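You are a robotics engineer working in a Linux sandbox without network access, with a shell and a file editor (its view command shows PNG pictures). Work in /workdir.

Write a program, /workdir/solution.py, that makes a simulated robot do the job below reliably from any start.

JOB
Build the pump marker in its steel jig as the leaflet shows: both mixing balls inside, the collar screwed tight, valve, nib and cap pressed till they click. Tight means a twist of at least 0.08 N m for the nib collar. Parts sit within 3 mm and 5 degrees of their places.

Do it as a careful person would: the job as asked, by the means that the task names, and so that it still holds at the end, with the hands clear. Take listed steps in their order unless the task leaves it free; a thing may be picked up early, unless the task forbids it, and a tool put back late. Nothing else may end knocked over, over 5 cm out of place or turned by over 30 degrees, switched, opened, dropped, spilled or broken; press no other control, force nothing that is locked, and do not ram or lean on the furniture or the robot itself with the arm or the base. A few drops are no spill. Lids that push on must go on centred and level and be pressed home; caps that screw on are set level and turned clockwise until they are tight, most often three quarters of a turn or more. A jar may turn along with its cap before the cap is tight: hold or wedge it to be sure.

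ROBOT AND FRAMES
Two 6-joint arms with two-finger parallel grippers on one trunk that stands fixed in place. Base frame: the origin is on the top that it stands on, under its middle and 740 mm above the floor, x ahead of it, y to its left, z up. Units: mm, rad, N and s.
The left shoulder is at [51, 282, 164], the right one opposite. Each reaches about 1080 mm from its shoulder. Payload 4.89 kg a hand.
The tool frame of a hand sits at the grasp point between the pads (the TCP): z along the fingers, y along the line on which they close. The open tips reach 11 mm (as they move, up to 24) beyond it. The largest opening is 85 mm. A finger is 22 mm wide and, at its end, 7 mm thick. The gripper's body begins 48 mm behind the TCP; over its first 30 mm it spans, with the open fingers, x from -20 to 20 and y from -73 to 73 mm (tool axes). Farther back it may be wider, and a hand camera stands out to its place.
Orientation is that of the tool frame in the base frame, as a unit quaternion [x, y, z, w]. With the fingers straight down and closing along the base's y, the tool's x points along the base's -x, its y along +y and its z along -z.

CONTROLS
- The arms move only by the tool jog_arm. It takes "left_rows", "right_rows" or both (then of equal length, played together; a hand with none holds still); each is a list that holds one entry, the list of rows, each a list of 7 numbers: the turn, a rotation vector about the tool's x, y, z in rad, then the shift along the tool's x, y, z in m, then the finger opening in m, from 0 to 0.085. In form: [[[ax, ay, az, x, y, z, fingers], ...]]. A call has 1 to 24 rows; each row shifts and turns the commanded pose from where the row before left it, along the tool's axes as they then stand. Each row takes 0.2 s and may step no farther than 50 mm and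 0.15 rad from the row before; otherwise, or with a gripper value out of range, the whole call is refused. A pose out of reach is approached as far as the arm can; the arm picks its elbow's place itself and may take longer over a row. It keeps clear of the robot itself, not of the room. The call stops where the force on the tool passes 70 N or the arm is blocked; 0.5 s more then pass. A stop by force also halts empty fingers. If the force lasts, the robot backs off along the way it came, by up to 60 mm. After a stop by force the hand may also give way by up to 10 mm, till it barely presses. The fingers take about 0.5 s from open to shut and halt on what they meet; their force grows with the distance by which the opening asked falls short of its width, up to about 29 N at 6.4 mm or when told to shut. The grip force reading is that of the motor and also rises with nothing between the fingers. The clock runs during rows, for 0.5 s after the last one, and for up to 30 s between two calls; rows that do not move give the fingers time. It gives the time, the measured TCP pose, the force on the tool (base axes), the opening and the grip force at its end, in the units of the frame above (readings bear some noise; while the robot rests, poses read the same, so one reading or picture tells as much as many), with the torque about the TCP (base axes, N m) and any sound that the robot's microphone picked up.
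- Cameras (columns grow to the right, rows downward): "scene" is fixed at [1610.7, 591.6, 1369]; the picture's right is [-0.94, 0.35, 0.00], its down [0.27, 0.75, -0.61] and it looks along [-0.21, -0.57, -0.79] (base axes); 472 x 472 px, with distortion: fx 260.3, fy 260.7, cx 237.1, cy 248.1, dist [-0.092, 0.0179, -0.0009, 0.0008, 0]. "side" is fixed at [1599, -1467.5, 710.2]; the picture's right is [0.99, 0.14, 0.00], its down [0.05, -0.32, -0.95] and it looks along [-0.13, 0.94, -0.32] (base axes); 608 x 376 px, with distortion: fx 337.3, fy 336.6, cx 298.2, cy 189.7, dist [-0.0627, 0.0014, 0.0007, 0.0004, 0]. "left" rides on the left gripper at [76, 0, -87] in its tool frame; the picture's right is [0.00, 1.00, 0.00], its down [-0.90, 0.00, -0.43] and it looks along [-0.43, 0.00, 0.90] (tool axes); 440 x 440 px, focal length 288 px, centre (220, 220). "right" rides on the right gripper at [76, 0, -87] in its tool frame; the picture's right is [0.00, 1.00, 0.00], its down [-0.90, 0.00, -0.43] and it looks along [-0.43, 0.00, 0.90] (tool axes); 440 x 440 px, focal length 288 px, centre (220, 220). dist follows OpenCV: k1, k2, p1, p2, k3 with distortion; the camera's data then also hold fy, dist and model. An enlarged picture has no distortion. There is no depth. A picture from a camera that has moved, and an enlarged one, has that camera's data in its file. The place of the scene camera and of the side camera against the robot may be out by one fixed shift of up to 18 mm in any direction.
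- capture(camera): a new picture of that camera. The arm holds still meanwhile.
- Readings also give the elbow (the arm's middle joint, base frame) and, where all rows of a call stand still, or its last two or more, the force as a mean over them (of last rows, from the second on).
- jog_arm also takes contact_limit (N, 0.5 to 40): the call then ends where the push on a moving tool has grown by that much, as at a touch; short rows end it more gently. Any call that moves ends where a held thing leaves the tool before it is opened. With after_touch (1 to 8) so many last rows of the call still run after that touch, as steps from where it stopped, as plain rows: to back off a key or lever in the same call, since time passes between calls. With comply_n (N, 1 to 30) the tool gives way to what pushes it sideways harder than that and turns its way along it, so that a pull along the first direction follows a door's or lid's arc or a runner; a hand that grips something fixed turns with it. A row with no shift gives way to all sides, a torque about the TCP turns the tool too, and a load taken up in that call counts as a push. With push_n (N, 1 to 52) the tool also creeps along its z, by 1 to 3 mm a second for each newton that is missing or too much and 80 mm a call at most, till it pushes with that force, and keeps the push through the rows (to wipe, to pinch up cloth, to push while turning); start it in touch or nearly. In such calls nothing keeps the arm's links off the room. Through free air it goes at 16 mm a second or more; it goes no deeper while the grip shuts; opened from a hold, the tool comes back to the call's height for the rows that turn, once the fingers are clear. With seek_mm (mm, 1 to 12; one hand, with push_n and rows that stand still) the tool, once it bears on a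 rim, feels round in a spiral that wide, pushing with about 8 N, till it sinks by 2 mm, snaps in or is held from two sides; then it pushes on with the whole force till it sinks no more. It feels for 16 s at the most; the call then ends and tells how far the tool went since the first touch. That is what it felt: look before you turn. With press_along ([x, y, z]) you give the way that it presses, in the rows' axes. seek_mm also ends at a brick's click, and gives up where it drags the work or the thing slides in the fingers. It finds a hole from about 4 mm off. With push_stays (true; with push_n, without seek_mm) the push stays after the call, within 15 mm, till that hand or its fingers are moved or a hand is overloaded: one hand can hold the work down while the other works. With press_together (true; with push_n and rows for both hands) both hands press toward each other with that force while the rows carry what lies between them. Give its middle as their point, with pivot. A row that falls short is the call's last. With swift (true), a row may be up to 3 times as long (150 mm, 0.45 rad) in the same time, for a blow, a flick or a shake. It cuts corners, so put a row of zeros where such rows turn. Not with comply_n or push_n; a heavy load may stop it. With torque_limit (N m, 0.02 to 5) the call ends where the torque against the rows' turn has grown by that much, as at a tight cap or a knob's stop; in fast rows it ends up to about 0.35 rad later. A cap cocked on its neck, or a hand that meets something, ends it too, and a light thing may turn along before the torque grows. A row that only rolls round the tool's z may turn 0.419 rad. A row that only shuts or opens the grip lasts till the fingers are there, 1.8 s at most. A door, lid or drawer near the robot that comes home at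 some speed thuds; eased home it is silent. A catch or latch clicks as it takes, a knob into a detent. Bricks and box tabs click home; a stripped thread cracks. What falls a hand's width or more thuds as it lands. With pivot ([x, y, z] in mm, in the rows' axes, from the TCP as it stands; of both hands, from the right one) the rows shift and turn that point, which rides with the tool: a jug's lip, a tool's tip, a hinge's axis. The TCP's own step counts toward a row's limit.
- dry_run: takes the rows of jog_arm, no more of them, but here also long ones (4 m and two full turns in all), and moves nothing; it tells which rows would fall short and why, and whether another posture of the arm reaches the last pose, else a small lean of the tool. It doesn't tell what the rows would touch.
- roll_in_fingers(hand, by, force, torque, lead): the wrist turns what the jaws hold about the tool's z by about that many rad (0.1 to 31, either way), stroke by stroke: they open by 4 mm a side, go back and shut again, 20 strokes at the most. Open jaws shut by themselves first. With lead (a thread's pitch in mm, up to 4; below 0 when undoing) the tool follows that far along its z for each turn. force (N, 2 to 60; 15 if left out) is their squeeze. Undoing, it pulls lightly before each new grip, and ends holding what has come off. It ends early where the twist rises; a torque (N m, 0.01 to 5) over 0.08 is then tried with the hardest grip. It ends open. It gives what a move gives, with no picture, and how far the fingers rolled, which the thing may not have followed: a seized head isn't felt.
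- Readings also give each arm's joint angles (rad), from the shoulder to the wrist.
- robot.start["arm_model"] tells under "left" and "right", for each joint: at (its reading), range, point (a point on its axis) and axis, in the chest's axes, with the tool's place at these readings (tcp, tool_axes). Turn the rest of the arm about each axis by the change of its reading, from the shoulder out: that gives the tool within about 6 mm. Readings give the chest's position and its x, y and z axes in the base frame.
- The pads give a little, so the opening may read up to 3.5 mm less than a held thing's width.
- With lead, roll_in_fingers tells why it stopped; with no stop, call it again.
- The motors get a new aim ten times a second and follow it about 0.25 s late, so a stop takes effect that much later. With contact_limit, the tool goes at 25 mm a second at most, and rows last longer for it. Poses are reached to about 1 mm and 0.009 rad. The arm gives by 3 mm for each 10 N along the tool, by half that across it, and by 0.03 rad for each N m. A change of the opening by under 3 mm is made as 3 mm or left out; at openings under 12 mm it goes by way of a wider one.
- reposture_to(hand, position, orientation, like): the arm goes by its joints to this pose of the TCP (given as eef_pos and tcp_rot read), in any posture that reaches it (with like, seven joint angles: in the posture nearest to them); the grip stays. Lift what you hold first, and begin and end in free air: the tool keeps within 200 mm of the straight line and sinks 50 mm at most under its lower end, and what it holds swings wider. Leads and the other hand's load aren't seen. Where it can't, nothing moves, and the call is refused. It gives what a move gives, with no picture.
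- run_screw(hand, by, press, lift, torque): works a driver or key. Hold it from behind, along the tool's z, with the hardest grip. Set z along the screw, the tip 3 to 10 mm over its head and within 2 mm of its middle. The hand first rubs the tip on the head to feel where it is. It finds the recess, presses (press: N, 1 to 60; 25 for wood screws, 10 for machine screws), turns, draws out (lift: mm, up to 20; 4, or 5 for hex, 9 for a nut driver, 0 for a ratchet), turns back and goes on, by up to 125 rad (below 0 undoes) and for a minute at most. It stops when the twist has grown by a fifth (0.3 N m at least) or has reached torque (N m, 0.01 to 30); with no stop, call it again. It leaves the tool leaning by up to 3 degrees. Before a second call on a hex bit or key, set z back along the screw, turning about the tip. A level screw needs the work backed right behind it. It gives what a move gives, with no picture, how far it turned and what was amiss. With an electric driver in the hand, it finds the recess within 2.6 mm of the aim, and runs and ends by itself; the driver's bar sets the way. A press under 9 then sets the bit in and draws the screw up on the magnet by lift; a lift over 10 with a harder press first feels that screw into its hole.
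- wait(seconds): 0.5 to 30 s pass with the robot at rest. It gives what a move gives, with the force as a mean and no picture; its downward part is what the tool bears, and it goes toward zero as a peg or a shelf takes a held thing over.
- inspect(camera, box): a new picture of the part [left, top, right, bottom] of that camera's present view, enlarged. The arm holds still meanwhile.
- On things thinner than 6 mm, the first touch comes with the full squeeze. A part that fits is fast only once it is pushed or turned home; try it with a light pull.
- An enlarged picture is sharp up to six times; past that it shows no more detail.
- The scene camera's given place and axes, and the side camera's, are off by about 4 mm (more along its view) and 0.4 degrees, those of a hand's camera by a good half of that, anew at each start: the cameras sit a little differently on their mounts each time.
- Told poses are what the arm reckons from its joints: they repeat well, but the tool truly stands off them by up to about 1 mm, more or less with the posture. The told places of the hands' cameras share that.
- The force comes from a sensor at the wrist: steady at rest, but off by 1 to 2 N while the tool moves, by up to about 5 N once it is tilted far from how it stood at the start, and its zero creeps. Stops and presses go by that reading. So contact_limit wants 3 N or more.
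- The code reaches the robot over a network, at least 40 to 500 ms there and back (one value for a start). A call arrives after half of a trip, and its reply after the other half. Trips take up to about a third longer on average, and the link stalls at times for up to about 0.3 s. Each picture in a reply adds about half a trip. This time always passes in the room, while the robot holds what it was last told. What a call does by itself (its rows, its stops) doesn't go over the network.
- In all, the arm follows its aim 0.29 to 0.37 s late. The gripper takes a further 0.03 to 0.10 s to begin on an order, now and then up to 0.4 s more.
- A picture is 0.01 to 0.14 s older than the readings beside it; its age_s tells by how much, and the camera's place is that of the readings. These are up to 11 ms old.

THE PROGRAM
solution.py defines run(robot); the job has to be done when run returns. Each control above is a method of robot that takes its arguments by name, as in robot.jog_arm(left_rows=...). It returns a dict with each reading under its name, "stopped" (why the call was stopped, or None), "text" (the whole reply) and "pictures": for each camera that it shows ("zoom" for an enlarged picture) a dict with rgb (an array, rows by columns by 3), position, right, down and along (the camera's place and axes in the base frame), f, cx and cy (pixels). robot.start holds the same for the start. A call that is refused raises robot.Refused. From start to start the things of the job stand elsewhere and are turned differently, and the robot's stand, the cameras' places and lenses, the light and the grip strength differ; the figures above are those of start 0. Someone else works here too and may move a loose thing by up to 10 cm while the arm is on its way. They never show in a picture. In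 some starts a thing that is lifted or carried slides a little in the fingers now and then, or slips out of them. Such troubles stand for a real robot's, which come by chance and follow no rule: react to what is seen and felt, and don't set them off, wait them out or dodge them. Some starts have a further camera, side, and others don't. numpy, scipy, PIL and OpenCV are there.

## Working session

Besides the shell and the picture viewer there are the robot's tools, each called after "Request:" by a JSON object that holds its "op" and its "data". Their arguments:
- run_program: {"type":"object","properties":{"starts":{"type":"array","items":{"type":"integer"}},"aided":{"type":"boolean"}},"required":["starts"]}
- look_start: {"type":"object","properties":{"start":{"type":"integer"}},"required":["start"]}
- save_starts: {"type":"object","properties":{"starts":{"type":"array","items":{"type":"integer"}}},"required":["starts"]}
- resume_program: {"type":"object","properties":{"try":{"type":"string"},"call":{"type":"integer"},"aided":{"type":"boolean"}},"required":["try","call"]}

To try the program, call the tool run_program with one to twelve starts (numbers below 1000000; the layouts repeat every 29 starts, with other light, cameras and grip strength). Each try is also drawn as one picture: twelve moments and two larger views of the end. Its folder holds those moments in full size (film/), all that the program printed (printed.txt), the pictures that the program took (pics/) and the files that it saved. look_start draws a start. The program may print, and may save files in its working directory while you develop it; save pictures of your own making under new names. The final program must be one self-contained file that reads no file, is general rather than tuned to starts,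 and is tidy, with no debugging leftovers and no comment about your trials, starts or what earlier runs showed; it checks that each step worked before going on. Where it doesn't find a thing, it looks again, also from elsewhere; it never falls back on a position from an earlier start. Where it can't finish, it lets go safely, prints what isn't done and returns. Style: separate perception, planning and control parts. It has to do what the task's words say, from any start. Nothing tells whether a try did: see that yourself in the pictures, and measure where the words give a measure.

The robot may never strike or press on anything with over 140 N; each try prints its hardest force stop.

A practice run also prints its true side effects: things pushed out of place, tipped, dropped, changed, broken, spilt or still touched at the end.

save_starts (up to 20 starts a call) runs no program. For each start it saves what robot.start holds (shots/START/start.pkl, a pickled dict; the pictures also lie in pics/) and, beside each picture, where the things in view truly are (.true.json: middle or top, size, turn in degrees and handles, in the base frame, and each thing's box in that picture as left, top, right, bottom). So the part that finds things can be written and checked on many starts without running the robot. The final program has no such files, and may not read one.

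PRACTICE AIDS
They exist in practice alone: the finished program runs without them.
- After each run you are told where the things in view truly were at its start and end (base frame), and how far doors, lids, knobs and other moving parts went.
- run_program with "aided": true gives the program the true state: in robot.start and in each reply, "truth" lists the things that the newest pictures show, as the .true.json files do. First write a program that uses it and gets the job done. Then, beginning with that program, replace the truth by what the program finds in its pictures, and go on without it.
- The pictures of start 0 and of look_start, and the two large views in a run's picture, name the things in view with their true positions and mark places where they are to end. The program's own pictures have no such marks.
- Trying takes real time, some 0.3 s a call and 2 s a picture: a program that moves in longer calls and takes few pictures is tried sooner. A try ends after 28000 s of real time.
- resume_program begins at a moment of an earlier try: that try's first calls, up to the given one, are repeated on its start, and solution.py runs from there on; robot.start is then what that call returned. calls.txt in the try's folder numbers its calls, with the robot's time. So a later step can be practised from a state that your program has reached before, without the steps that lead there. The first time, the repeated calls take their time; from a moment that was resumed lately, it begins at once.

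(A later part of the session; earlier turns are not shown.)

```bash
cd /workdir && cat src/40_arm.py src/45_grasp.py src/47_regrasp.py src/48_looks.py
```

```text
# ======================================================================================================
# Planning
# ======================================================================================================

ARM_ORIGIN = np.array([60.0, 420.0, 163.8])
UPPER_ARM, FOREARM, WRIST_ASIDE, WRIST_LINK, WRIST_TO_TCP = 425.0, 392.0, 134.0, 100.0, 242.2
JOINT_RANGES = np.array([(-2.967, 2.967), (-1.658, 1.955), (0.035, 2.862), (-1.152, 4.765), (-2.967, 2.967),
                         (-3.054, 3.054)])
ARM_GAP = 5.0


def joints_for(pose):
    """The left arm's joint angles for a pose of its tool, or None where it is out of easy reach."""
    x, z = pose[:3, 0], pose[:3, 2]
    wrist = pose[:3, 3] - WRIST_TO_TCP * z - ARM_ORIGIN
    span = math.hypot(wrist[0], wrist[1])
    if span < 1.5 * WRIST_ASIDE:
        return None
    swing = bearing(wrist) + math.asin(WRIST_ASIDE / span)
    out, side = heading(swing), heading(swing + math.pi / 2)
    link = unit(np.cross(z, side))
    ahead, above = (wrist - WRIST_LINK * link) @ out, (wrist - WRIST_LINK * link)[2]
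    cosine = (ahead ** 2 + above ** 2 - UPPER_ARM ** 2 - FOREARM ** 2) / (2 * UPPER_ARM * FOREARM)
    if abs(cosine) > 0.96 or abs(z @ side) > 0.95:
        return None
    elbow = math.acos(cosine)
    shoulder = math.atan2(ahead, above) - math.atan2(FOREARM * math.sin(elbow), UPPER_ARM + FOREARM * cosine)
    joints = np.array([-swing, shoulder, elbow, shoulder + elbow + math.atan2(link[2], link @ out),
                       math.pi / 2 + math.asin(z @ side), math.atan2(np.cross(link, x) @ z, -link @ x)])
    return joints if np.all((joints > JOINT_RANGES[:, 0] + 0.1) & (joints < JOINT_RANGES[:, 1] - 0.1)) else None


def posture(joints):
    """The tool's pose at these joint angles, and balls (centres, radii) that cover the arm."""
    out, side = heading(-joints[0]), heading(math.pi / 2 - joints[0])
    bend, pitch = joints[1] + joints[2], joints[3] - joints[1] - joints[2]
    elbow = ARM_ORIGIN + UPPER_ARM * (math.sin(joints[1]) * out + math.cos(joints[1]) * UP)
    first = elbow + FOREARM * (math.sin(bend) * out + math.cos(bend) * UP)
    link = math.cos(pitch) * out + math.sin(pitch) * UP
    z = math.sin(joints[4]) * np.cross(side, link) - math.cos(joints[4]) * side
    x = turn(-z * joints[5]) @ -link
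    second = first - WRIST_ASIDE * side
    wrist = second + WRIST_LINK * link
    limbs = [(ARM_ORIGIN - 138 * side, elbow - 138 * side, 46, 18), (elbow, first, 42, 14), (first, second, 44, 5),
             (second - 20 * link, wrist, 44, 5), (wrist - 20 * z, wrist + 90 * z, 44, 5)]
    centres, radii = join((np.linspace(a, b, count), np.full(count, radius)) for a, b, radius, count in limbs)
    return frame(np.column_stack([x, np.cross(z, x), z]), wrist + WRIST_TO_TCP * z), centres, radii


@functools.lru_cache(maxsize=None)
def hand_points(opening):
    """Points on the hand (tool frame), each with the room that it wants beyond that of the fingertips."""
    fingers = [(box_points(low, high, 3.0 if high[2] > 0 else 6.0)) for low, high in finger_boxes(opening)]
    body = [box_points(low, high, 12.0) for low, high in BODY_BOXES]
    points = np.concatenate(fingers + body)
    return points, np.clip(0.1 * (tip_depth(opening) - 10 - points[:, 2]), 0, 8)


class World:
    """What is known of the things on the bench. The stack is the jig with the parts that sit on it."""

    NEAR = 40.0
    RACK_FROM_BOARD = np.array([-125.0, 355.0, 260.0])

    def __init__(self):
        self.things = []
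        self.stack = []
        self.failed_grasps = []

    def one(self, shape):
        return next((thing for thing in self.things if thing.shape is shape), None)

    def loose(self, shape):
        return [thing for thing in self.things if thing.shape is shape and thing not in self.stack]

    def forget(self, thing):
        self.things = [kept for kept in self.things if kept is not thing]
        self.stack = [kept for kept in self.stack if kept is not thing]

    def solids(self, but=None):
        return [thing for thing in self.things if isinstance(thing.shape, Shape) and thing is not but]

    def stack_top(self):
        return max(thing.top[2] for thing in self.stack)

    def move_stack(self, jig_pose):
        change = jig_pose @ inverse(self.stack[0].pose)
        for thing in self.stack:
            thing.pose = change @ thing.pose

    def failures_near(self, pose):
        """The extra cost of a grasp that is like others that have failed."""
        return sum(2.0 for failed in self.failed_grasps if apart(failed, pose)[0] < 15 and apart(failed, pose)[1] < 0.3)

    def without(self, thing):
        other = copy.copy(self)
        other.forget(thing)
        return other

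    def distance(self, points, ignore=()):
        """How far each point is from the bench and the things on it (at most NEAR)."""
        nearest = np.minimum(points[..., 2], self.NEAR)
        for thing in self.things:
            if thing not in ignore:
                near = np.abs(points - thing.position).max(axis=-1) < thing.shape.reach + self.NEAR
                if near.any():
                    nearest[near] = np.minimum(nearest[near], thing.distance(points[near]))
        return nearest

    def arm_room(self, joints):
        """How far the arm's links stay from the bench, the things and the rack of prints on the left."""
        _, centres, radii = posture(joints)
        nearest = centres[:, 2]
        for thing in self.things:
            nearest = np.minimum(nearest, thing.distance(centres))
        if self.one(BOARD) is not None:
            x, y, z = (centres - self.one(BOARD).position - self.RACK_FROM_BOARD).T
            nearest = np.minimum(nearest, np.maximum(np.maximum((np.abs(x) - y) / math.sqrt(2), -y), -z))
        return float((nearest - radii).min())

    def room(self, pose, opening, ignore=(), load=None):
        """The least gap round the hand and its load (points in the tool's frame); negative if out of reach."""
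        joints = joints_for(pose)
        if joints is None or self.arm_room(joints) < ARM_GAP:
            return -1.0
        points, wanted = hand_points(round(opening))
        gap = (self.distance(carry(pose, points), ignore) - wanted).min()
        return float(gap if load is None else min(gap, self.distance(carry(pose, load), ignore).min()))


def sweep(start, goal):
    """Poses from start to goal, evenly through the joint angles."""
    first, last = joints_for(start), joints_for(goal)
    if first is None or last is None:
        return None
    count = 1 + int(max(np.abs(last - first).max() / 0.11, apart(start, goal)[0] / 35))
    return [posture(first + (last - first) * k / count)[0] for k in range(1, count)] + [goal]


def straight(start, goal, step=15.0):
    distance, angle = apart(start, goal)
    count = 1 + int(max(distance / step, angle / 0.1))
    return [between(start, goal, k / count) for k in range(1, count + 1)]


def plan_route(world, start, goal, opening, load=None):
    """Poses that lead from start to goal, over the things where they are in the way; None if there are none."""
    def room(poses):
        return min(world.room(pose, opening, load=load) for pose in poses)

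    def over(pose, level):
        return raised(pose, max(level - pose[2, 3], 0))

    middle = downward((520, 120, 330))
    for wanted in (25.0, 8.0):
        for level, by_middle in [(level, by) for by in (False, True) for level in (0, 90, 150, 210, 270, 340)]:
            leave, arrive = over(start, level), over(goal, level)
            stops = [leave, middle, arrive] if by_middle else [leave, arrive]
            legs = [sweep(a, b) for a, b in zip(stops[:-1], stops[1:])]
            if any(leg is None for leg in legs):
                continue
            across = [pose for leg in legs for pose in leg]
            ends = room([start]), room([goal])
            allowed = [min(wanted, ends[0] - 0.5 + 0.15 * apart(start, pose)[0], ends[1] - 0.5 + 0.15 * apart(goal, pose)[0])
                       for pose in across]
            if (all(room([pose]) >= least for pose, least in zip(across, allowed))
                    and room(straight(start, leave)) >= min(ends[0] - 0.5, 3) and room(straight(arrive, goal)) >= min(ends[1] - 0.5, 3)):
                return [leave] + across + [goal]
    return None


def viewpoint(point, distance, yaw, slant):
    """A tool pose whose camera sees the point, clear of the fingers, from `slant` off the vertical."""
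    inner = min(slant, 0.3)
    pose = downward((0, 0, 0), yaw) @ frame(turn([0, inner - slant, 0]))
    eye = CAMERA_MOUNT[:3, 3] + distance * np.array([-math.sin(inner), 0, math.cos(inner)])
    return shift(*(point - carry(pose, eye))) @ pose


PARKED = downward((411.0, -321.0, 470.0), 1.4)


def watching(point):
    """Where the right hand stays to watch the point between its open fingers; its upper arm stays well back."""
    way = point - PARKED[:3, 3]
    eye_height = point[2] + (math.hypot(way[0], way[1]) + CAMERA_MOUNT[0, 3]) / math.tan(0.82)
    return downward((*PARKED[:2, 3], max(eye_height + CAMERA_MOUNT[2, 3], 280.0)), bearing(way))


LEAST_GAP = 1.0
LEAST_PLAY = 7.0
APPROACH = 90.0


@dataclass
class Goal:
    """Where a part is to come to rest, and from how far above that it may be let go."""
    pose: np.ndarray
    early: float = 0.0


@dataclass
class Move:
    """A pose of the tool at which it takes or leaves a part, and how far the fingers are open there."""
    pose: np.ndarray
    opening: float
    width: float
    cost: float = 0.0


@functools.lru_cache(maxsize=None)
def grips_at(shape, slant):
    """Ways to hold a shape with the fingers closing along its y axis and pointing `slant` off its -z axis.

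    Gives the tool's axes in the shape's frame and, for each of its holds, the width, the places of the TCP and
    what each costs: the longer and the farther inside the pads the line of contact is, the less.
    """
    along = np.array([-math.sin(slant), 0, -math.cos(slant)])
    axes = np.column_stack([np.cross([0, 1, 0], along), [0, 1, 0], along])
    step = max(1.0, shape.length / 24)
    tips = np.stack(np.meshgrid(np.arange(-16, 10, 1.0), [0.0], np.arange(-8, shape.length + 10, step)), -1).reshape(-1, 3)

    def inside(points, pad_tips):
        local = (points[None] - pad_tips[:, None]) @ axes
        return np.minimum(np.minimum(-local[..., 2], PAD_LENGTH + local[..., 2]), PAD_HALF_WIDTH - np.abs(local[..., 0]))

    grips = []
    for low, high, radius in shape.holds:
        heights = np.arange(low + 0.25, high, 0.5)
        depth = inside(np.outer(heights, UP), tips)
        tips_here, depth = tips[depth.max(axis=1) > 2.2], depth[depth.max(axis=1) > 2.2]
        places = tips_here - shape.foot - along * tip_depth(2 * radius)
        skin = (shape.skin(10.0)[0][None] - places[:, None]) @ axes
        good = np.min([box_distance(skin, *box).min(axis=1) for box in BODY_BOXES[:1] + finger_boxes(2 * radius)[3::4]], axis=0) > 4
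        for bottom, top, wider, _ in shape.bands:
            if wider > radius + 0.1:
                half = math.sqrt(wider ** 2 - radius ** 2) + (6 if shape.six_sided else 0)
                good &= inside(box_points((-half, 0, bottom), (half, 0, top), 1.5), tips_here).max(axis=1) < -0.8
        touching = depth > 0.7
        middle = touching @ heights / touching.sum(axis=1)
        off_centre = np.abs((np.outer(middle, UP) - tips_here) @ axes[:, 0])
        costs = (-0.12 * np.minimum(0.5 * touching.sum(axis=1), 16) - 0.5 * np.minimum(depth.max(axis=1), 5)
                 + 0.01 * np.abs(middle - shape.length / 2) + 0.03 * off_centre)
        grips.append((2 * radius, places[good], costs[good]))
    return axes, grips


@functools.lru_cache(maxsize=None)
def fingertip_points(width):
    """A few points on the fingertips (tool frame), both shut on this width and opened just enough to let go."""
    points = []
    for opening in (width, width + LEAST_PLAY):
        tip = tip_depth(opening)
        points += [(x, side * (opening / 2 + out), tip - back) for side in (-1, 1) for out in (0, 7)
                   for x, back in ((-11, 0), (-5.5, 0), (0, 0), (5.5, 0), (11, 0), (-11, 7), (11, 7))]
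    return np.array(points)


def fingertip_gaps(world, axes, places, width, ignore=()):
    """The gap round the fingertips for many places of the TCP at once."""
    return world.distance(places[:, None] + fingertip_points(width) @ axes.T, ignore).min(axis=1)


def awkwardness(world, pose):
    """What a pose of the tool costs for its tilt and the arm's posture; None where the arm can't take it."""
    joints = joints_for(pose)
    if joints is None or world.arm_room(joints) < ARM_GAP:
        return None
    return (0.8 * angle_between(pose[:3, 2], -UP) ** 2 + 6 * pose[2, 1] ** 2 + 1.5 * math.cos(joints[4]) ** 2
            + 0.1 * abs(joints[5]) + 0.5 * max(-pose[2, 0], 0))


def widest_opening(world, poses, width, ignore=()):
    """The widest useful opening that leaves room at all of these poses, or None."""
    def room(opening):
        return min(world.room(pose, opening, ignore) for pose in poses)

    least = room(width + LEAST_PLAY)
    if least < LEAST_GAP:
        return None
    return next((width + play for play in (18, 12) if room(width + play) >= min(least, 4) - 0.2), width + LEAST_PLAY)


def plan_release(world, shape, held, width, goals, ignore=(), extra_cost=lambda pose: 0.0):
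    """The handiest Move that leaves a held part (its pose in the tool's frame) at one of the goals, or None."""
    spins = np.arange(6) * math.pi / 3 if shape.six_sided else np.arange(24) * math.pi / 12 - bearing(inverse(held)[:3, 1])
    options = [(cost + extra_cost(pose), pose, goal.early)
               for goal in goals for angle in spins for pose in [goal.pose @ spin(angle) @ inverse(held)]
               if pose[2, 2] < 0.2 for cost in [awkwardness(world, pose)] if cost is not None]
    for cost, pose, early in sorted(options, key=lambda option: option[0])[:8]:
        for height in np.arange(0, early + 0.1, 1.0):
            at = raised(pose, height)
            if world.room(at, width, ignore) >= LEAST_GAP:
                ways = [at, raised(at, 15), raised(at, 45), at @ shift(z=-20), at @ shift(z=-50)]
                opening = widest_opening(world, ways, width, ignore)
                if opening is not None:
                    return Move(at, opening, width, cost)
    return None


def grasps_across(world, part, goals):
    """Yields (cost, kind, tool pose, width) for the best few grasps by the part's walls from each direction."""
    shape, others = part.shape, [part]
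    uppermost = bearing(part.pose[2, :3]) if abs(part.axis[2]) < 0.99 else 0.0
    for slant in np.radians(np.arange(0, 181, 15)):
        axes, grips = grips_at(shape, slant)
        for width, places, costs in grips:
            late = np.full(len(places), np.inf)
            for goal, angle in [(goal, angle) for goal in goals for angle in (0, math.pi)]:
                end = goal.pose @ spin(angle)
                if (end[:3, :3] @ axes)[2, 2] < 0.1:
                    for height in np.linspace(goal.early, 0, 4):
                        gaps = fingertip_gaps(world, end[:3, :3] @ axes, carry(raised(end, height), places), width, others)
                        cost = 0.3 * height + 0.8 * angle_between((end[:3, :3] @ axes)[:, 2], -UP) ** 2
                        late = np.where(gaps >= LEAST_GAP + 0.3, np.minimum(late, cost + 0.3 * np.maximum(3 - gaps, 0)), late)
            places, costs = places[np.isfinite(late)], (costs + late)[np.isfinite(late)]
            for angle in uppermost + np.arange(24) * math.pi / 12 if len(places) else ():
                start = part.pose @ spin(angle)
                turned = start[:3, :3] @ axes
                if turned[2, 2] > -0.45 or abs(turned[2, 1]) > 0.55:
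                    continue
                gaps = fingertip_gaps(world, turned, carry(start, places), width, others)
                total = np.where(gaps >= LEAST_GAP + 0.3, costs + 0.4 * np.maximum(2.5 - gaps, 0), np.inf)
                for k in [k for k in np.argsort(total)[:3] if np.isfinite(total[k])]:
                    for camera_under in (False, True):
                        pose = frame(turned, carry(start, places[k])) @ spin(math.pi * camera_under)
                        extra = awkwardness(world, pose)
                        if extra is not None:
                            view = 0.8 * math.sin(slant) * camera_under
                            yield total[k] + extra + view, (slant, camera_under, width), pose, width


def grasps_lengthwise(world, part):
    """Yields (cost, kind, tool pose, width) for grasps of a short, lying part by its two ends."""
    shape = part.shape
    if shape is BALL or shape.length > 60 or abs(part.axis[2]) > 0.55:
        return
    down = unit(np.cross(part.axis, np.cross(part.axis, UP)))
    for lean, side, depth, aside in itertools.product((0, -0.3, 0.3), (1, -1), (5.5, 4, 2.5), (0, -3, 3, -6, 6)):
        along, across = turn(part.axis * lean) @ down, side * part.axis
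        pose = frame(np.column_stack([np.cross(across, along), across, along]), part.position)
        pose = pose @ shift(aside, 0, depth - tip_depth(shape.length))
        extra = awkwardness(world, pose)
        if extra is not None:
            yield extra + 0.2 * abs(aside) - 0.4 * depth, (lean, side), pose, shape.length


def plan_grasp(world, part, goals, lengthwise=False):
    """The best Move that takes the part so that it can be left at one of the goals, or None."""
    options = grasps_lengthwise(world, part) if lengthwise else grasps_across(world, part, goals)
    found, tried = [], collections.Counter()
    for cost, kind, pose, width in sorted(((cost + world.failures_near(pose), kind, pose, width)
                                           for cost, kind, pose, width in options), key=lambda option: option[0]):
        if len(found) >= 20 or any(cost > move.cost for move in found):
            break
        if tried[kind] >= 4 or world.room(pose, width, [part]) < LEAST_GAP:
            continue
        ways = [pose @ shift(z=-back) for back in (0, 8, 20, 40, 65, APPROACH)]
        opening = widest_opening(world, ways, width)
        if opening is None or min(world.room(raised(pose, up), width, [part]) for up in (10, 30, 60)) < LEAST_GAP:
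            continue
        release = plan_release(world, part.shape, inverse(pose) @ part.pose, width, goals, [part])
        tried[kind] += 1
        if release is not None:
            aside = world.room(raised(pose, 5), width + LEAST_PLAY, [part])
            leaving = release.cost - 0.8 * angle_between(release.pose[:3, 2], -UP) ** 2
            found.append(Move(pose, opening, width, cost + leaving + 0.3 * max(6 - aside, 0)))
    return min(found, key=lambda move: move.cost, default=None)


def free_spots(world):
    """Two level places on or round the board, the roomier first."""
    board = world.one(BOARD)
    x, y = np.meshgrid(np.arange(-60, 106, 15.0), np.arange(-240, 181, 15.0))
    spots = np.c_[x.ravel(), y.ravel(), np.zeros(x.size)] + board.position
    spots[:, 2] = ground_level(board, spots)
    room = 1.3 * np.abs(box_distance(carry(inverse(board.pose), spots)[:, :2], BOARD.corners[0, :2], BOARD.corners[2, :2]))
    for thing in world.things:
        if thing is not board:
            tall = thing.shape is LEAFLET or thing.position[2] > 45
            room = np.minimum(room, thing.distance(spots + 10 * UP) * (0.55 if tall else 1))
    room = np.minimum(room, 85) - 0.06 * np.linalg.norm(spots - board.position - [20, -20, 0], axis=1)
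    first, *others = spots[np.argsort(-room)]
    return first, next(spot for spot in others if np.linalg.norm(spot - first) > 60)


def rests_at(shape, spot, tilts):
    """Goals that put a shape down at this spot at these tilts, pointing in various directions."""
    return [Goal(frame(rotation, spot - UP * (shape.skin(1.5)[0] @ rotation.T)[:, 2].min()), 2.0)
            for tilt in tilts for towards in np.radians([0, -90, 180, 90, -45, -135, 45, 135])
            for rotation in [tipped(tilt, towards)]]


def plan_regrasp(world, part, goals):
    """A grasp and a place to lay the part down, from where it can best be taken to the goals; None if there is none."""
    shape, without_it = part.shape, world.without(part)
    lying = [tilt for tilt in shape.rests if math.sin(tilt) > 0.5]
    spots = free_spots(without_it)
    handy = (rest for spot in spots for rest in rests_at(shape, spot, lying[:1])
             if plan_grasp(without_it, Thing(shape, rest.pose), goals) is not None)
    for rest in itertools.chain(handy, rests_at(shape, spots[0], lying[::-1])):
        grasp = plan_grasp(world, part, [rest]) or plan_grasp(world, part, [rest], lengthwise=True)
        if grasp is not None:
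            return grasp, rest
    return None


def plan_set_down(world, shape, held, width):
    """A Move that puts a held part down somewhere free, however it is held; None if there is none."""
    for spot in free_spots(world):
        for early in (2.0, 12.0):
            goals = [replace(goal, early=early) for goal in rests_at(shape, spot, shape.rests)]
            release = plan_release(world, shape, held, width, goals)
            if release is not None:
                return release
    return None


def close_views(world, thing, slants):
    """Poses of the tool from which the camera sees a thing closely, one for each slant if there is room.

    Slants count from the vertical, along the thing's axis, one way or the other by their sign.
    """
    ahead = bearing(thing.axis) if abs(thing.axis[2]) < 0.95 else math.pi / 2
    poses = []
    for slant in slants:
        options = []
        for yaw, farther in itertools.product(np.arange(-11, 13) * math.pi / 12, (0, 90)):
            pose = viewpoint(thing.position, 230 + thing.shape.reach + farther, yaw, abs(slant))
            cost = awkwardness(world, pose)
            if cost is not None:
                aside = abs(wrap(yaw - ahead - math.pi * (slant < 0))) if slant else 0.0
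                options.append((0.3 * cost + aside + farther / 150, pose))
        for _, pose in sorted(options, key=lambda option: option[0]):
            line = np.linspace(thing.position, carry(pose, CAMERA_MOUNT[:3, 3]), 40)[3:]
            if world.distance(line, world.stack if thing in world.stack else [thing]).min() > 4 and world.room(pose, 85) > 15:
                poses.append(pose)
                break
    return poses


def blindness(world, pose, load, width):
    """What a pose of the tool costs because the two cameras then make out the foot of its load badly."""
    near, far = (carry(hand, CAMERA_MOUNT[:3, 3]) for hand in (pose, world.one(OTHER_HAND).pose))
    part = Thing(load.shape, pose @ load.pose)
    skin = carry(part.pose, part.shape.coarse_skin)
    hidden = hand_hides(pose, width, far, skin[skin[:, 2] < part.foot[2] + 12]).mean()
    return hidden + 2 * max(abs(unit(near - part.foot) @ unit(far - part.foot)) - 0.6, 0)


def upright_pose(world, tips, opening):
    """A pose of the tool with its fingers straight down and their tips at this point."""
    for yaw in (-0.7, 0.0, -1.4, 0.7):
        pose = downward(tips + UP * tip_depth(opening), yaw)
        if world.room(pose, opening, world.stack) > 10:
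            return pose
    return None


HALVES = [(0, 10, 230, 240), (210, 10, 440, 240)]
SURVEY_ROUNDS = [
    [(downward((x, y, 350)), HALVES) for x, y in ((430, 230), (600, 230), (600, -20), (430, -20))]
    + [(downward((480, -30, 380), 0.05 - math.pi), [None])],
    [(downward((430, y, 400), yaw), HALVES) for yaw, y in ((-1.57, -20), (-1.57, 230), (1.57, 230))],
    [(viewpoint(np.array([x, y, 0.0]), 480, yaw, slant), HALVES) for x, y, yaw, slant in (
        (560, 500, 1.7, 0.6), (300, 450, 2.2, 0.65), (330, 100, 2.8, 0.5), (330, -200, -2.2, 0.5), (600, -300, -1.4, 0.6))],
]
```

```bash
cd /workdir && cat src/50_control.py src/55_camera.py src/20_fit.py src/24_survey.py src/26_calibrate.py
```

```text
# ======================================================================================================
# Control
# ======================================================================================================

class Trouble(Exception):
    """A step that did not work."""


class Hand:
    """Moves one hand and keeps track of where it is and where it is told to be."""

    ROWS_PER_CALL = 24

    def __init__(self, robot, side):
        self.robot, self.side = robot, side
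        self.heard = ""
        self.note(robot.start)
        self.aim, self.opening = self.pose, min(self.width, 85.0)

    def note(self, reply):
        """Takes in the readings of a reply; tells why the call stopped, if it did."""
        self.pose = frame(Rotation.from_quat(reply[self.side + "_tcp_rot"]).as_matrix(), reply[self.side + "_eef_pos"])
        self.force = np.array(reply[self.side + "_contact_force"], float)
        self.torque = np.array(reply[self.side + "_ft_torque"], float)
        self.width = float(reply[self.side + "_grip_width"])
        self.heard += "".join(line for line in reply["text"].splitlines() if line.startswith("heard"))
        self.reply = reply  #DEV
        if reply["stopped"] or "heard" in reply["text"]: LOG("    !", reply["stopped"], [l for l in reply["text"].splitlines() if l.startswith("heard")], self.pose[:3, 3], self.force, self.width)  #DEV
        return reply["stopped"]

    def jog(self, steps, **options):
        """Plays steps, each a pose in the axes that the step before left; tells why it stopped, if it did."""
        rows = [[float(v) for v in (*turn_vector(step), *step[:3, 3] / 1000, self.opening / 1000)] for step in steps]
        stopped = self.note(self.robot.jog_arm(**{self.side + "_rows": [rows]}, **options))
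        for step in steps:
            self.aim = self.aim @ frame(turn(turn_vector(step)), step[:3, 3])
        if stopped:
            self.aim = self.pose
        return stopped

    def follow(self, poses, step=40.0, **options):
        """Goes through the poses in straight lines, `step` mm to a row at most; tells why it stopped, if it did."""
        steps, at = [], self.aim
        for pose in poses:
            distance, angle = apart(at, pose)
            count = math.ceil(max(distance / step, angle / 0.14) - 1e-4)
            stations = [between(at, pose, k / max(count, 1)) for k in range(count + 1)]
            steps += [inverse(a) @ b for a, b in zip(stations[:-1], stations[1:])]
            at = stations[-1]
        for first in range(0, len(steps), self.ROWS_PER_CALL):
            stopped = self.jog(steps[first:first + self.ROWS_PER_CALL], **options)
            if stopped:
                return stopped
            distance, angle = apart(self.aim, self.pose)
            if distance > 2 or angle > 0.015: LOG("    lag", distance, angle, self.force)  #DEV
            self.aim = self.pose if distance > 2.5 or angle > 0.03 else between(self.aim, self.pose, 0.25)
        return None

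    def grip(self, opening):
        self.opening = float(np.clip(opening, 0, 85))
        self.jog([np.eye(4)] * 3)
        return self.width


class Arm(Hand):
    """The working hand. It goes round the known things and keeps track of its load, whose pose is in the tool's frame."""

    TOUCH = "the force on the tool changed"

    def __init__(self, robot, world):
        super().__init__(robot, "left")
        self.world = world
        self.load, self.load_width = None, 0.0

    def carried(self):
        return Thing(self.load.shape, self.pose @ self.load.pose)

    def check_load(self):
        if self.load is not None and self.width < 0.4 * self.load_width:
            name, self.load = self.load.shape.name, None
            raise Trouble(f"the {name} slipped out of the fingers")

    def move(self, poses, step=40.0, feel=None):
        """Goes through the poses. With `feel` (N) it ends at a touch, and tells whether there was one."""
        stopped = self.follow(poses, step, **({"contact_limit": feel} if feel else {}))
        if stopped and self.TOUCH not in stopped:
            self.grip(self.opening)
            self.check_load()
            raise Trouble(f"the arm stopped: {stopped}")
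        self.check_load()
        return bool(stopped)

    def route_to(self, goal):
        load = None if self.load is None else carry(self.load.pose, self.load.shape.coarse_skin)
        return plan_route(self.world, self.aim, goal, max(self.width, 0), load)

    def go(self, goal):
        route = self.route_to(goal)
        if route is None:
            raise Trouble("there is no free way for the arm")
        self.move(route)

    def push(self, depth):
        """Aims so much lower while in touch; the arm gives, so the force grows."""
        self.jog([inverse(self.aim) @ raised(self.aim, -depth)])

    def relax(self):
        self.jog([inverse(self.aim) @ self.pose])

    def grasp(self, part, grasp):
        """Shuts the fingers on a part; they open again if they don't end at its width."""
        if not -4.0 < self.grip(0) - grasp.width < 2.0:
            LOG("   width", self.width, grasp.width)  #DEV
            self.grip(grasp.opening)
            raise Trouble(f"the fingers missed the {part.shape.name}")
        held = inverse(self.pose) @ part.pose
        self.load, self.load_width = Thing(part.shape, centred(held) if abs(held[1, 2]) < 0.5 else held), grasp.width
        self.world.forget(part)

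    def let_go(self, opening):
        """Opens the fingers and backs out; gives the part as it was left."""
        self.check_load()
        part, self.load = self.carried(), None
        self.grip(opening)
        self.move([self.aim @ shift(z=-50)], step=15)
        return part

    def withdraw(self):
        """Backs off along the fingers and rises over all low things, as far as there is room."""
        for pose in (self.aim @ shift(z=-60), None):
            pose = raised(self.aim, max(200 - self.aim[2, 3], 0)) if pose is None else pose
            if self.aim[2, 3] < 200 and self.world.room(pose, self.width) > 0 and pose[2, 3] >= self.aim[2, 3] - 5:
                self.follow([pose], 20, contact_limit=10)

    def roll(self, angle, lead, torque):
        """Turns what stands between the fingers, stroke by stroke; tells how far, and whether it met resistance."""
        reply = self.robot.roll_in_fingers(hand=self.side, by=angle, force=15, torque=torque, lead=lead)
        stopped = self.note(reply)
        self.aim, self.opening = self.pose, self.width
        return float(reply["fingers rolled"]), bool(stopped)

    def twist(self, torque):
        """Turns what the fingers hold clockwise in small steps; tells whether the twist reached this torque."""
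        start, zero = self.aim, self.torque[2]
        reached = False
        while not reached and apart(start, self.aim)[1] < 0.45:
            self.jog([spin(0.015)] + [np.eye(4)] * 2)
            reached = self.torque[2] - zero >= torque
            LOG("    twist", apart(start, self.aim)[1], self.torque[2] - zero)  #DEV
        return reached


class Camera:
    """Takes pictures with the camera on a hand."""

    def __init__(self, hand, hands, lens):
        self.hand, self.hands = hand, hands
        self.correction = np.eye(4)
        self.f, self.size = float(lens["f"]), lens["rgb"].shape[0]

    def view(self, box=None):
        robot, side = self.hand.robot, self.hand.side
        if box is None:
            picture = robot.capture(camera=side)["pictures"][side]
        else:
            picture = robot.inspect(camera=side, box=[int(edge) for edge in box])["pictures"]["zoom"]
        LOG('      D', side, (inverse(self.hand.pose @ CAMERA_MOUNT) @ View(picture).told)[:3, 3])  #DEV
        self.hand.pose = View(picture).told @ inverse(CAMERA_MOUNT)
        return View(picture, self.correction, [(hand.pose, hand.width) for hand in self.hands])

    def view_of(self, point, radius):
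        """An enlarged picture of what lies within `radius` of the point."""
        local = carry(inverse(self.hand.pose @ CAMERA_MOUNT @ self.correction), point)
        half = int(np.clip(self.f * radius * np.linalg.norm(local) / local[2] ** 2, self.size / 12 + 1, self.size / 2))
        corner = np.clip(np.round(self.size / 2 + self.f * local[:2] / local[2] - half), 0, self.size - 2 * half)
        return self.view([*corner, *(corner + 2 * half)])


# ======================================================================================================
# Perception
# ======================================================================================================

def hand_hides(pose, opening, eye, points):
    """Which of the points a hand hides from an eye."""
    eye = carry(inverse(pose), eye)
    boxes = np.array(finger_boxes(opening) + BODY_BOXES + [WRIST_BOX])
    boxes = boxes[box_distance(eye, boxes[:, 0], boxes[:, 1]) > 8]
    rays = carry(inverse(pose), points) - eye + 1e-9
    hidden = np.zeros(len(points), bool)
    for low, high in boxes:
        first, second = (low - 0.4 - eye) / rays, (high + 0.4 - eye) / rays
        enter, leave = np.minimum(first, second).max(axis=1), np.maximum(first, second).min(axis=1)
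        hidden |= (enter < leave) & (enter < 1) & (leave > 0)
    return hidden


class View:
    """One picture with the pose of its camera (x right, y down, z along the view).

    `hands` are the pose and the opening of each hand that may be in the picture.
    """

    def __init__(self, picture, correction=np.eye(4), hands=()):
        self.hands = hands
        self.rgb = np.ascontiguousarray(picture["rgb"][..., :3])
        axes = np.column_stack([picture["right"], picture["down"], picture["along"]])
        self.told = frame(Rotation.from_matrix(axes).as_matrix(), picture["position"])
        self.pose = self.told @ correction
        self.f = float(picture["f"])
        self.centre = np.array([picture["cx"], picture["cy"]], float) - 0.5
        self.size = np.array(self.rgb.shape[1::-1])
        self._tensors = {}

    @property
    def eye(self):
        return self.pose[:3, 3]

    def pixels(self, local):
        return self.centre + self.f * local[..., :2] / np.maximum(local[..., 2:], 1e-3)

    def project(self, points):
        return self.pixels(carry(inverse(self.pose), points))

    def inside(self, pixels, margin=0):
        return np.all((pixels >= margin) & (pixels <= self.size - 1 - margin), axis=-1)

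    def shows(self, point):
        return bool(self.inside(self.project(point), 8) and not self.behind_hands(point[None])[0])

    def reduced(self, factor):
        """The same view with pixels about `factor` times as large."""
        small = copy.copy(self)
        small.size = np.round(self.size / factor).astype(int)
        small.rgb = cv2.resize(self.rgb.astype(np.float32), tuple(map(int, small.size)), interpolation=cv2.INTER_AREA)
        small.f = self.f * small.size[0] / self.size[0]
        small.centre = (self.centre + 0.5) * small.size / self.size - 0.5
        return small

    def on_level(self, pixels, z):
        """Where the rays of these pixels meet the level plane at height z."""
        pixels = np.asarray(pixels, float)
        rays = np.concatenate([(pixels - self.centre) / self.f, np.ones_like(pixels[..., :1])], axis=-1)
        rays = rays @ self.pose[:3, :3].T
        return self.eye + rays * (z - self.eye[2]) / np.minimum(rays[..., 2:], -1e-3)

    def behind_hands(self, points):
        """Which points (base frame) a hand hides."""
        hidden = np.zeros(len(points), bool)
        for pose, opening in self.hands:
            hidden |= hand_hides(pose, opening, self.eye, points)
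        return hidden

    def tensor(self, blur):
        """Colour gradient tensor (xx, xy, yy) per pixel, in units of the picture's own grain."""
        if blur not in self._tensors:
            smooth = cv2.GaussianBlur(np.log(self.rgb.astype(np.float32) + 25), (0, 0), blur)
            gx, gy = cv2.Sobel(smooth, cv2.CV_32F, 1, 0) / 8, cv2.Sobel(smooth, cv2.CV_32F, 0, 1) / 8
            tensor = np.dstack([(gx * gx).sum(axis=2), (gx * gy).sum(axis=2), (gy * gy).sum(axis=2)])
            grain = float(np.median(tensor[..., 0] + tensor[..., 2]))
            self._tensors[blur] = tensor / (6 * grain + (0.02 / blur) ** 2)
        return self._tensors[blur]

    def edges_across(self, pixels, normals, reach, blur):
        """Edges along each normal: their offsets in pixels and their strengths (0 to 1, 0 where there is none)."""
        step = max(1.0, 0.8 * blur)
        offsets = np.arange(-math.ceil(reach / step) - 1, math.ceil(reach / step) + 2) * step
        grid = (pixels[:, None] + normals[:, None] * offsets[None, :, None]).astype(np.float32)
        tensor = cv2.remap(self.tensor(blur), grid[..., 0], grid[..., 1], cv2.INTER_LINEAR)
        nx, ny = normals[:, :1], normals[:, 1:]
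        across = np.maximum(tensor[..., 0] * nx * nx + 2 * tensor[..., 1] * nx * ny + tensor[..., 2] * ny * ny, 0)
        along = np.maximum(tensor[..., 0] + tensor[..., 2] - across, 0)
        slope = np.sqrt(across)
        before, here, after = slope[:, :-2], slope[:, 1:-1], slope[:, 2:]
        peak = (here > before) & (here >= after)
        fraction = np.where(peak, 0.5 * (after - before) / np.maximum(2 * here - before - after, 1e-9), 0)
        square = across[:, 1:-1]
        return offsets[1:-1] + fraction * step, peak * square / (square + 1 + 8 * along[:, 1:-1])


@dataclass
class Sight:
    """A shape as one view shows it, behind the hands and the other things that may cover it."""
    view: View
    shape: Shape
    others: tuple = ()
    seen: float = 0.0       # the length of the edges that were in sight when last asked

    STEPS = np.cumsum(np.minimum(0.8 * 1.15 ** np.arange(45), 4.0))

    def hidden(self, points):
        """Which points (base frame) the camera can't see."""
        covered = self.view.behind_hands(points)
        rays = unit(self.view.eye - points)
        for thing in self.others:
            offsets = thing.position - points
            near = np.linalg.norm(np.cross(offsets, rays), axis=1) < thing.shape.reach
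            if near.any():
                marched = points[near, None] + rays[near, None] * self.STEPS[:, None]
                covered[near] |= thing.distance(marched).min(axis=1) < -0.3
        return covered

    def outline(self, local_pose, gap):
        """The shape's edge points in sight, with their pixels and normals in the picture."""
        eye = inverse(local_pose)[:3, 3]
        points, tangents = self.shape.edges(eye, gap)
        local = carry(local_pose, points)
        pixels = self.view.pixels(local)
        run = self.view.pixels(carry(local_pose, points + 0.01 * tangents)) - pixels
        keep = self.view.inside(pixels, 3) & (np.linalg.norm(run, axis=1) > 0.003 * self.view.f / local[:, 2])
        keep &= ~self.hidden(carry(self.view.pose, local))
        self.seen = gap * keep.sum()
        return points[keep], pixels[keep], unit(run[keep][:, ::-1] * [1, -1])


def fit_edges(sights, place, spread, widths, start=None, samples=60, worth=math.inf):
    """Fits numbers x so that the shapes' edges lie on the pictures' edges.

    place(x) gives each sight's shape in its camera's frame, `spread` is how far each number is expected to
    lie from zero, and `widths` are the search widths in mm, coarse to fine. The points of one sight err together,
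    so they count as `worth` points at most. Returns x and, for each sight, the share of its edge points that
    found an edge.
    """
    spread = np.asarray(spread, float)
    x = np.zeros(len(spread)) if start is None else np.array(start, float)
    deltas = np.diag(np.minimum(spread, 1.0) * 1e-3)
    shares = [0.0] * len(sights)
    for width in widths:
        poses, moved = place(x), [place(x + delta) for delta in deltas]
        blocks = []
        for i, sight in enumerate(sights):
            scale = sight.view.f / max(poses[i][2, 3], 30.0)
            points, pixels, normals = sight.outline(poses[i], 2 * math.pi * sight.shape.reach / samples)
            if len(points) < 4:
                shares[i] = 0.0
                continue
            sigma = max(width * scale, 0.8)
            blur = 1.0 if sigma < 6 else 2.0
            offsets, strengths = sight.view.edges_across(pixels, normals, 3 * sigma, blur)
            slopes = np.column_stack([((sight.view.pixels(carry(other[i], points)) - pixels) * normals).sum(axis=1)
                                      for other in moved]) / np.diag(deltas)
            blocks.append((i, offsets / sigma, strengths, slopes / sigma))
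        step = np.zeros(len(x))
        for _ in range(5):
            matrix, pull = np.diag(1 / spread ** 2), -(x + step) / spread ** 2
            for i, offsets, strengths, slopes in blocks:
                misses = offsets - (slopes @ step)[:, None]
                votes = strengths * np.exp(-0.5 * misses ** 2)
                total = votes.sum(axis=1)
                weight = min(1.0, worth / len(total)) / (total + 0.15)
                matrix = matrix + slopes.T @ (slopes * (total * weight)[:, None])
                pull = pull + slopes.T @ ((votes * misses).sum(axis=1) * weight)
                shares[i] = float(votes.max(axis=1).mean())
            step += np.linalg.solve(matrix, pull)
        x = x + step
    return x, shares


class Survey:
    """What a set of pictures from above shows. Each thing that is accepted is taken out of the pictures."""

    LIKELY = {JIG: 0.2, BARREL: 0.2, CAP: 0.2, VALVE: 0.2, COLLAR: 0.2, NIB: 0.33, BALL: 0.16}
    POSSIBLE = 0.12

    def __init__(self, views, tone):
        plan = Plan([Paints(view, tone) for view in views])
        widest = min(view.f for view in views)
        self.pictures = [paints for paints in plan.pictures if paints.sharp.f > 1.2 * widest] or plan.pictures
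        self.things, self.candidates = [], {}
        self.board, *rings = plan.board()
        self.accept([self.board, plan.leaflet()] + rings)

    def accept(self, things):
        self.things += things
        for thing, paints in itertools.product(things, self.pictures):
            paints.explain(thing)

    def likeliest(self, shape, count):
        """Up to so many things of this shape; less likely ones are kept among the candidates."""
        solids = [thing for thing in self.things if isinstance(thing.shape, Shape)]
        found = search_balls(self.pictures, self.board) if shape is BALL else search(shape, self.pictures, self.board, solids)
        self.candidates[shape] = [thing for thing in found if thing.score > self.POSSIBLE][:count + 2]
        for thing in self.candidates[shape]:
            thing.pose = grounded(thing, self.board)
        return [thing for thing in found if thing.score > self.LIKELY[shape]][:count]

    def find_parts(self, shapes):
        """Accepts the loose parts, the plainest to see first."""
        for shape in self.LIKELY:
            if shape in shapes:
                self.accept(self.likeliest(shape, shapes.count(shape)))


def level_pose(jig):
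    """A roughly fitted jig's pose, set flat on the bench."""
    return shift(*jig.position[:2], JIG.length / 2) @ spin(bearing(jig.pose[:, 0]))


def stack_sights(view, stack, others=()):
    return [Sight(view, thing.shape, [other for other in [*stack, *others] if other is not thing]) for thing in stack]


def calibrate(views, jig):
    """How the camera really sits on the hand, from views of the jig; also the jig as it then fits."""
    def moved(x):
        return jig.pose @ shift(x[6], x[7]) @ spin(x[8])

    x, shares = fit_edges([Sight(view, JIG) for view in views],
                          lambda x: [inverse(nudged(view.told, x)) @ moved(x) for view in views],
                          [3, 3, 3, 0.01, 0.01, 0.01, 5, 5, 0.05], [4, 3, 2, 1.5, 1, 0.7, 0.5, 0.3, 0.2, 0.2], samples=150)
    return nudged(np.eye(4), x), Thing(JIG, moved(x), float(np.median(shares)))


def fit_stack(views, stack):
    """The jig as it stands in these views with the parts on it."""
    jig = stack[0]

    def change(x):
        return jig.pose @ shift(x[0], x[1]) @ spin(x[2]) @ inverse(jig.pose)

    x, shares = fit_edges([sight for view in views for sight in stack_sights(view, stack)],
                          lambda x: [inverse(view.pose) @ change(x) @ thing.pose for view in views for thing in stack],
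                          [4, 4, 0.08], [4, 3, 2, 1.5, 1, 0.6, 0.4, 0.3], samples=100, worth=15)
    return Thing(JIG, change(x) @ jig.pose, float(np.mean(shares[::len(stack)])))


def register(view, stack):
    """The shift of a camera (own axes) that puts the stack in its known place; also the jig as it is then turned."""
    jig, fits = stack[0], []

    def change(x):
        return jig.pose @ spin(x[3]) @ inverse(jig.pose)

    for widths in ([1.5, 1, 0.6, 0.4, 0.3], [5, 4, 3, 2, 1.5, 1, 0.6, 0.4, 0.3]):
        x, shares = fit_edges(stack_sights(view, stack),
                              lambda x: [inverse(view.pose @ shift(*x[:3])) @ change(x) @ thing.pose for thing in stack],
                              [widths[0]] * 3 + [0.05], widths, samples=120, worth=15)
        fits.append((shift(*x[:3]), Thing(JIG, change(x) @ jig.pose, shares[0])))
    return max(fits, key=lambda fit: fit[1].score)
```

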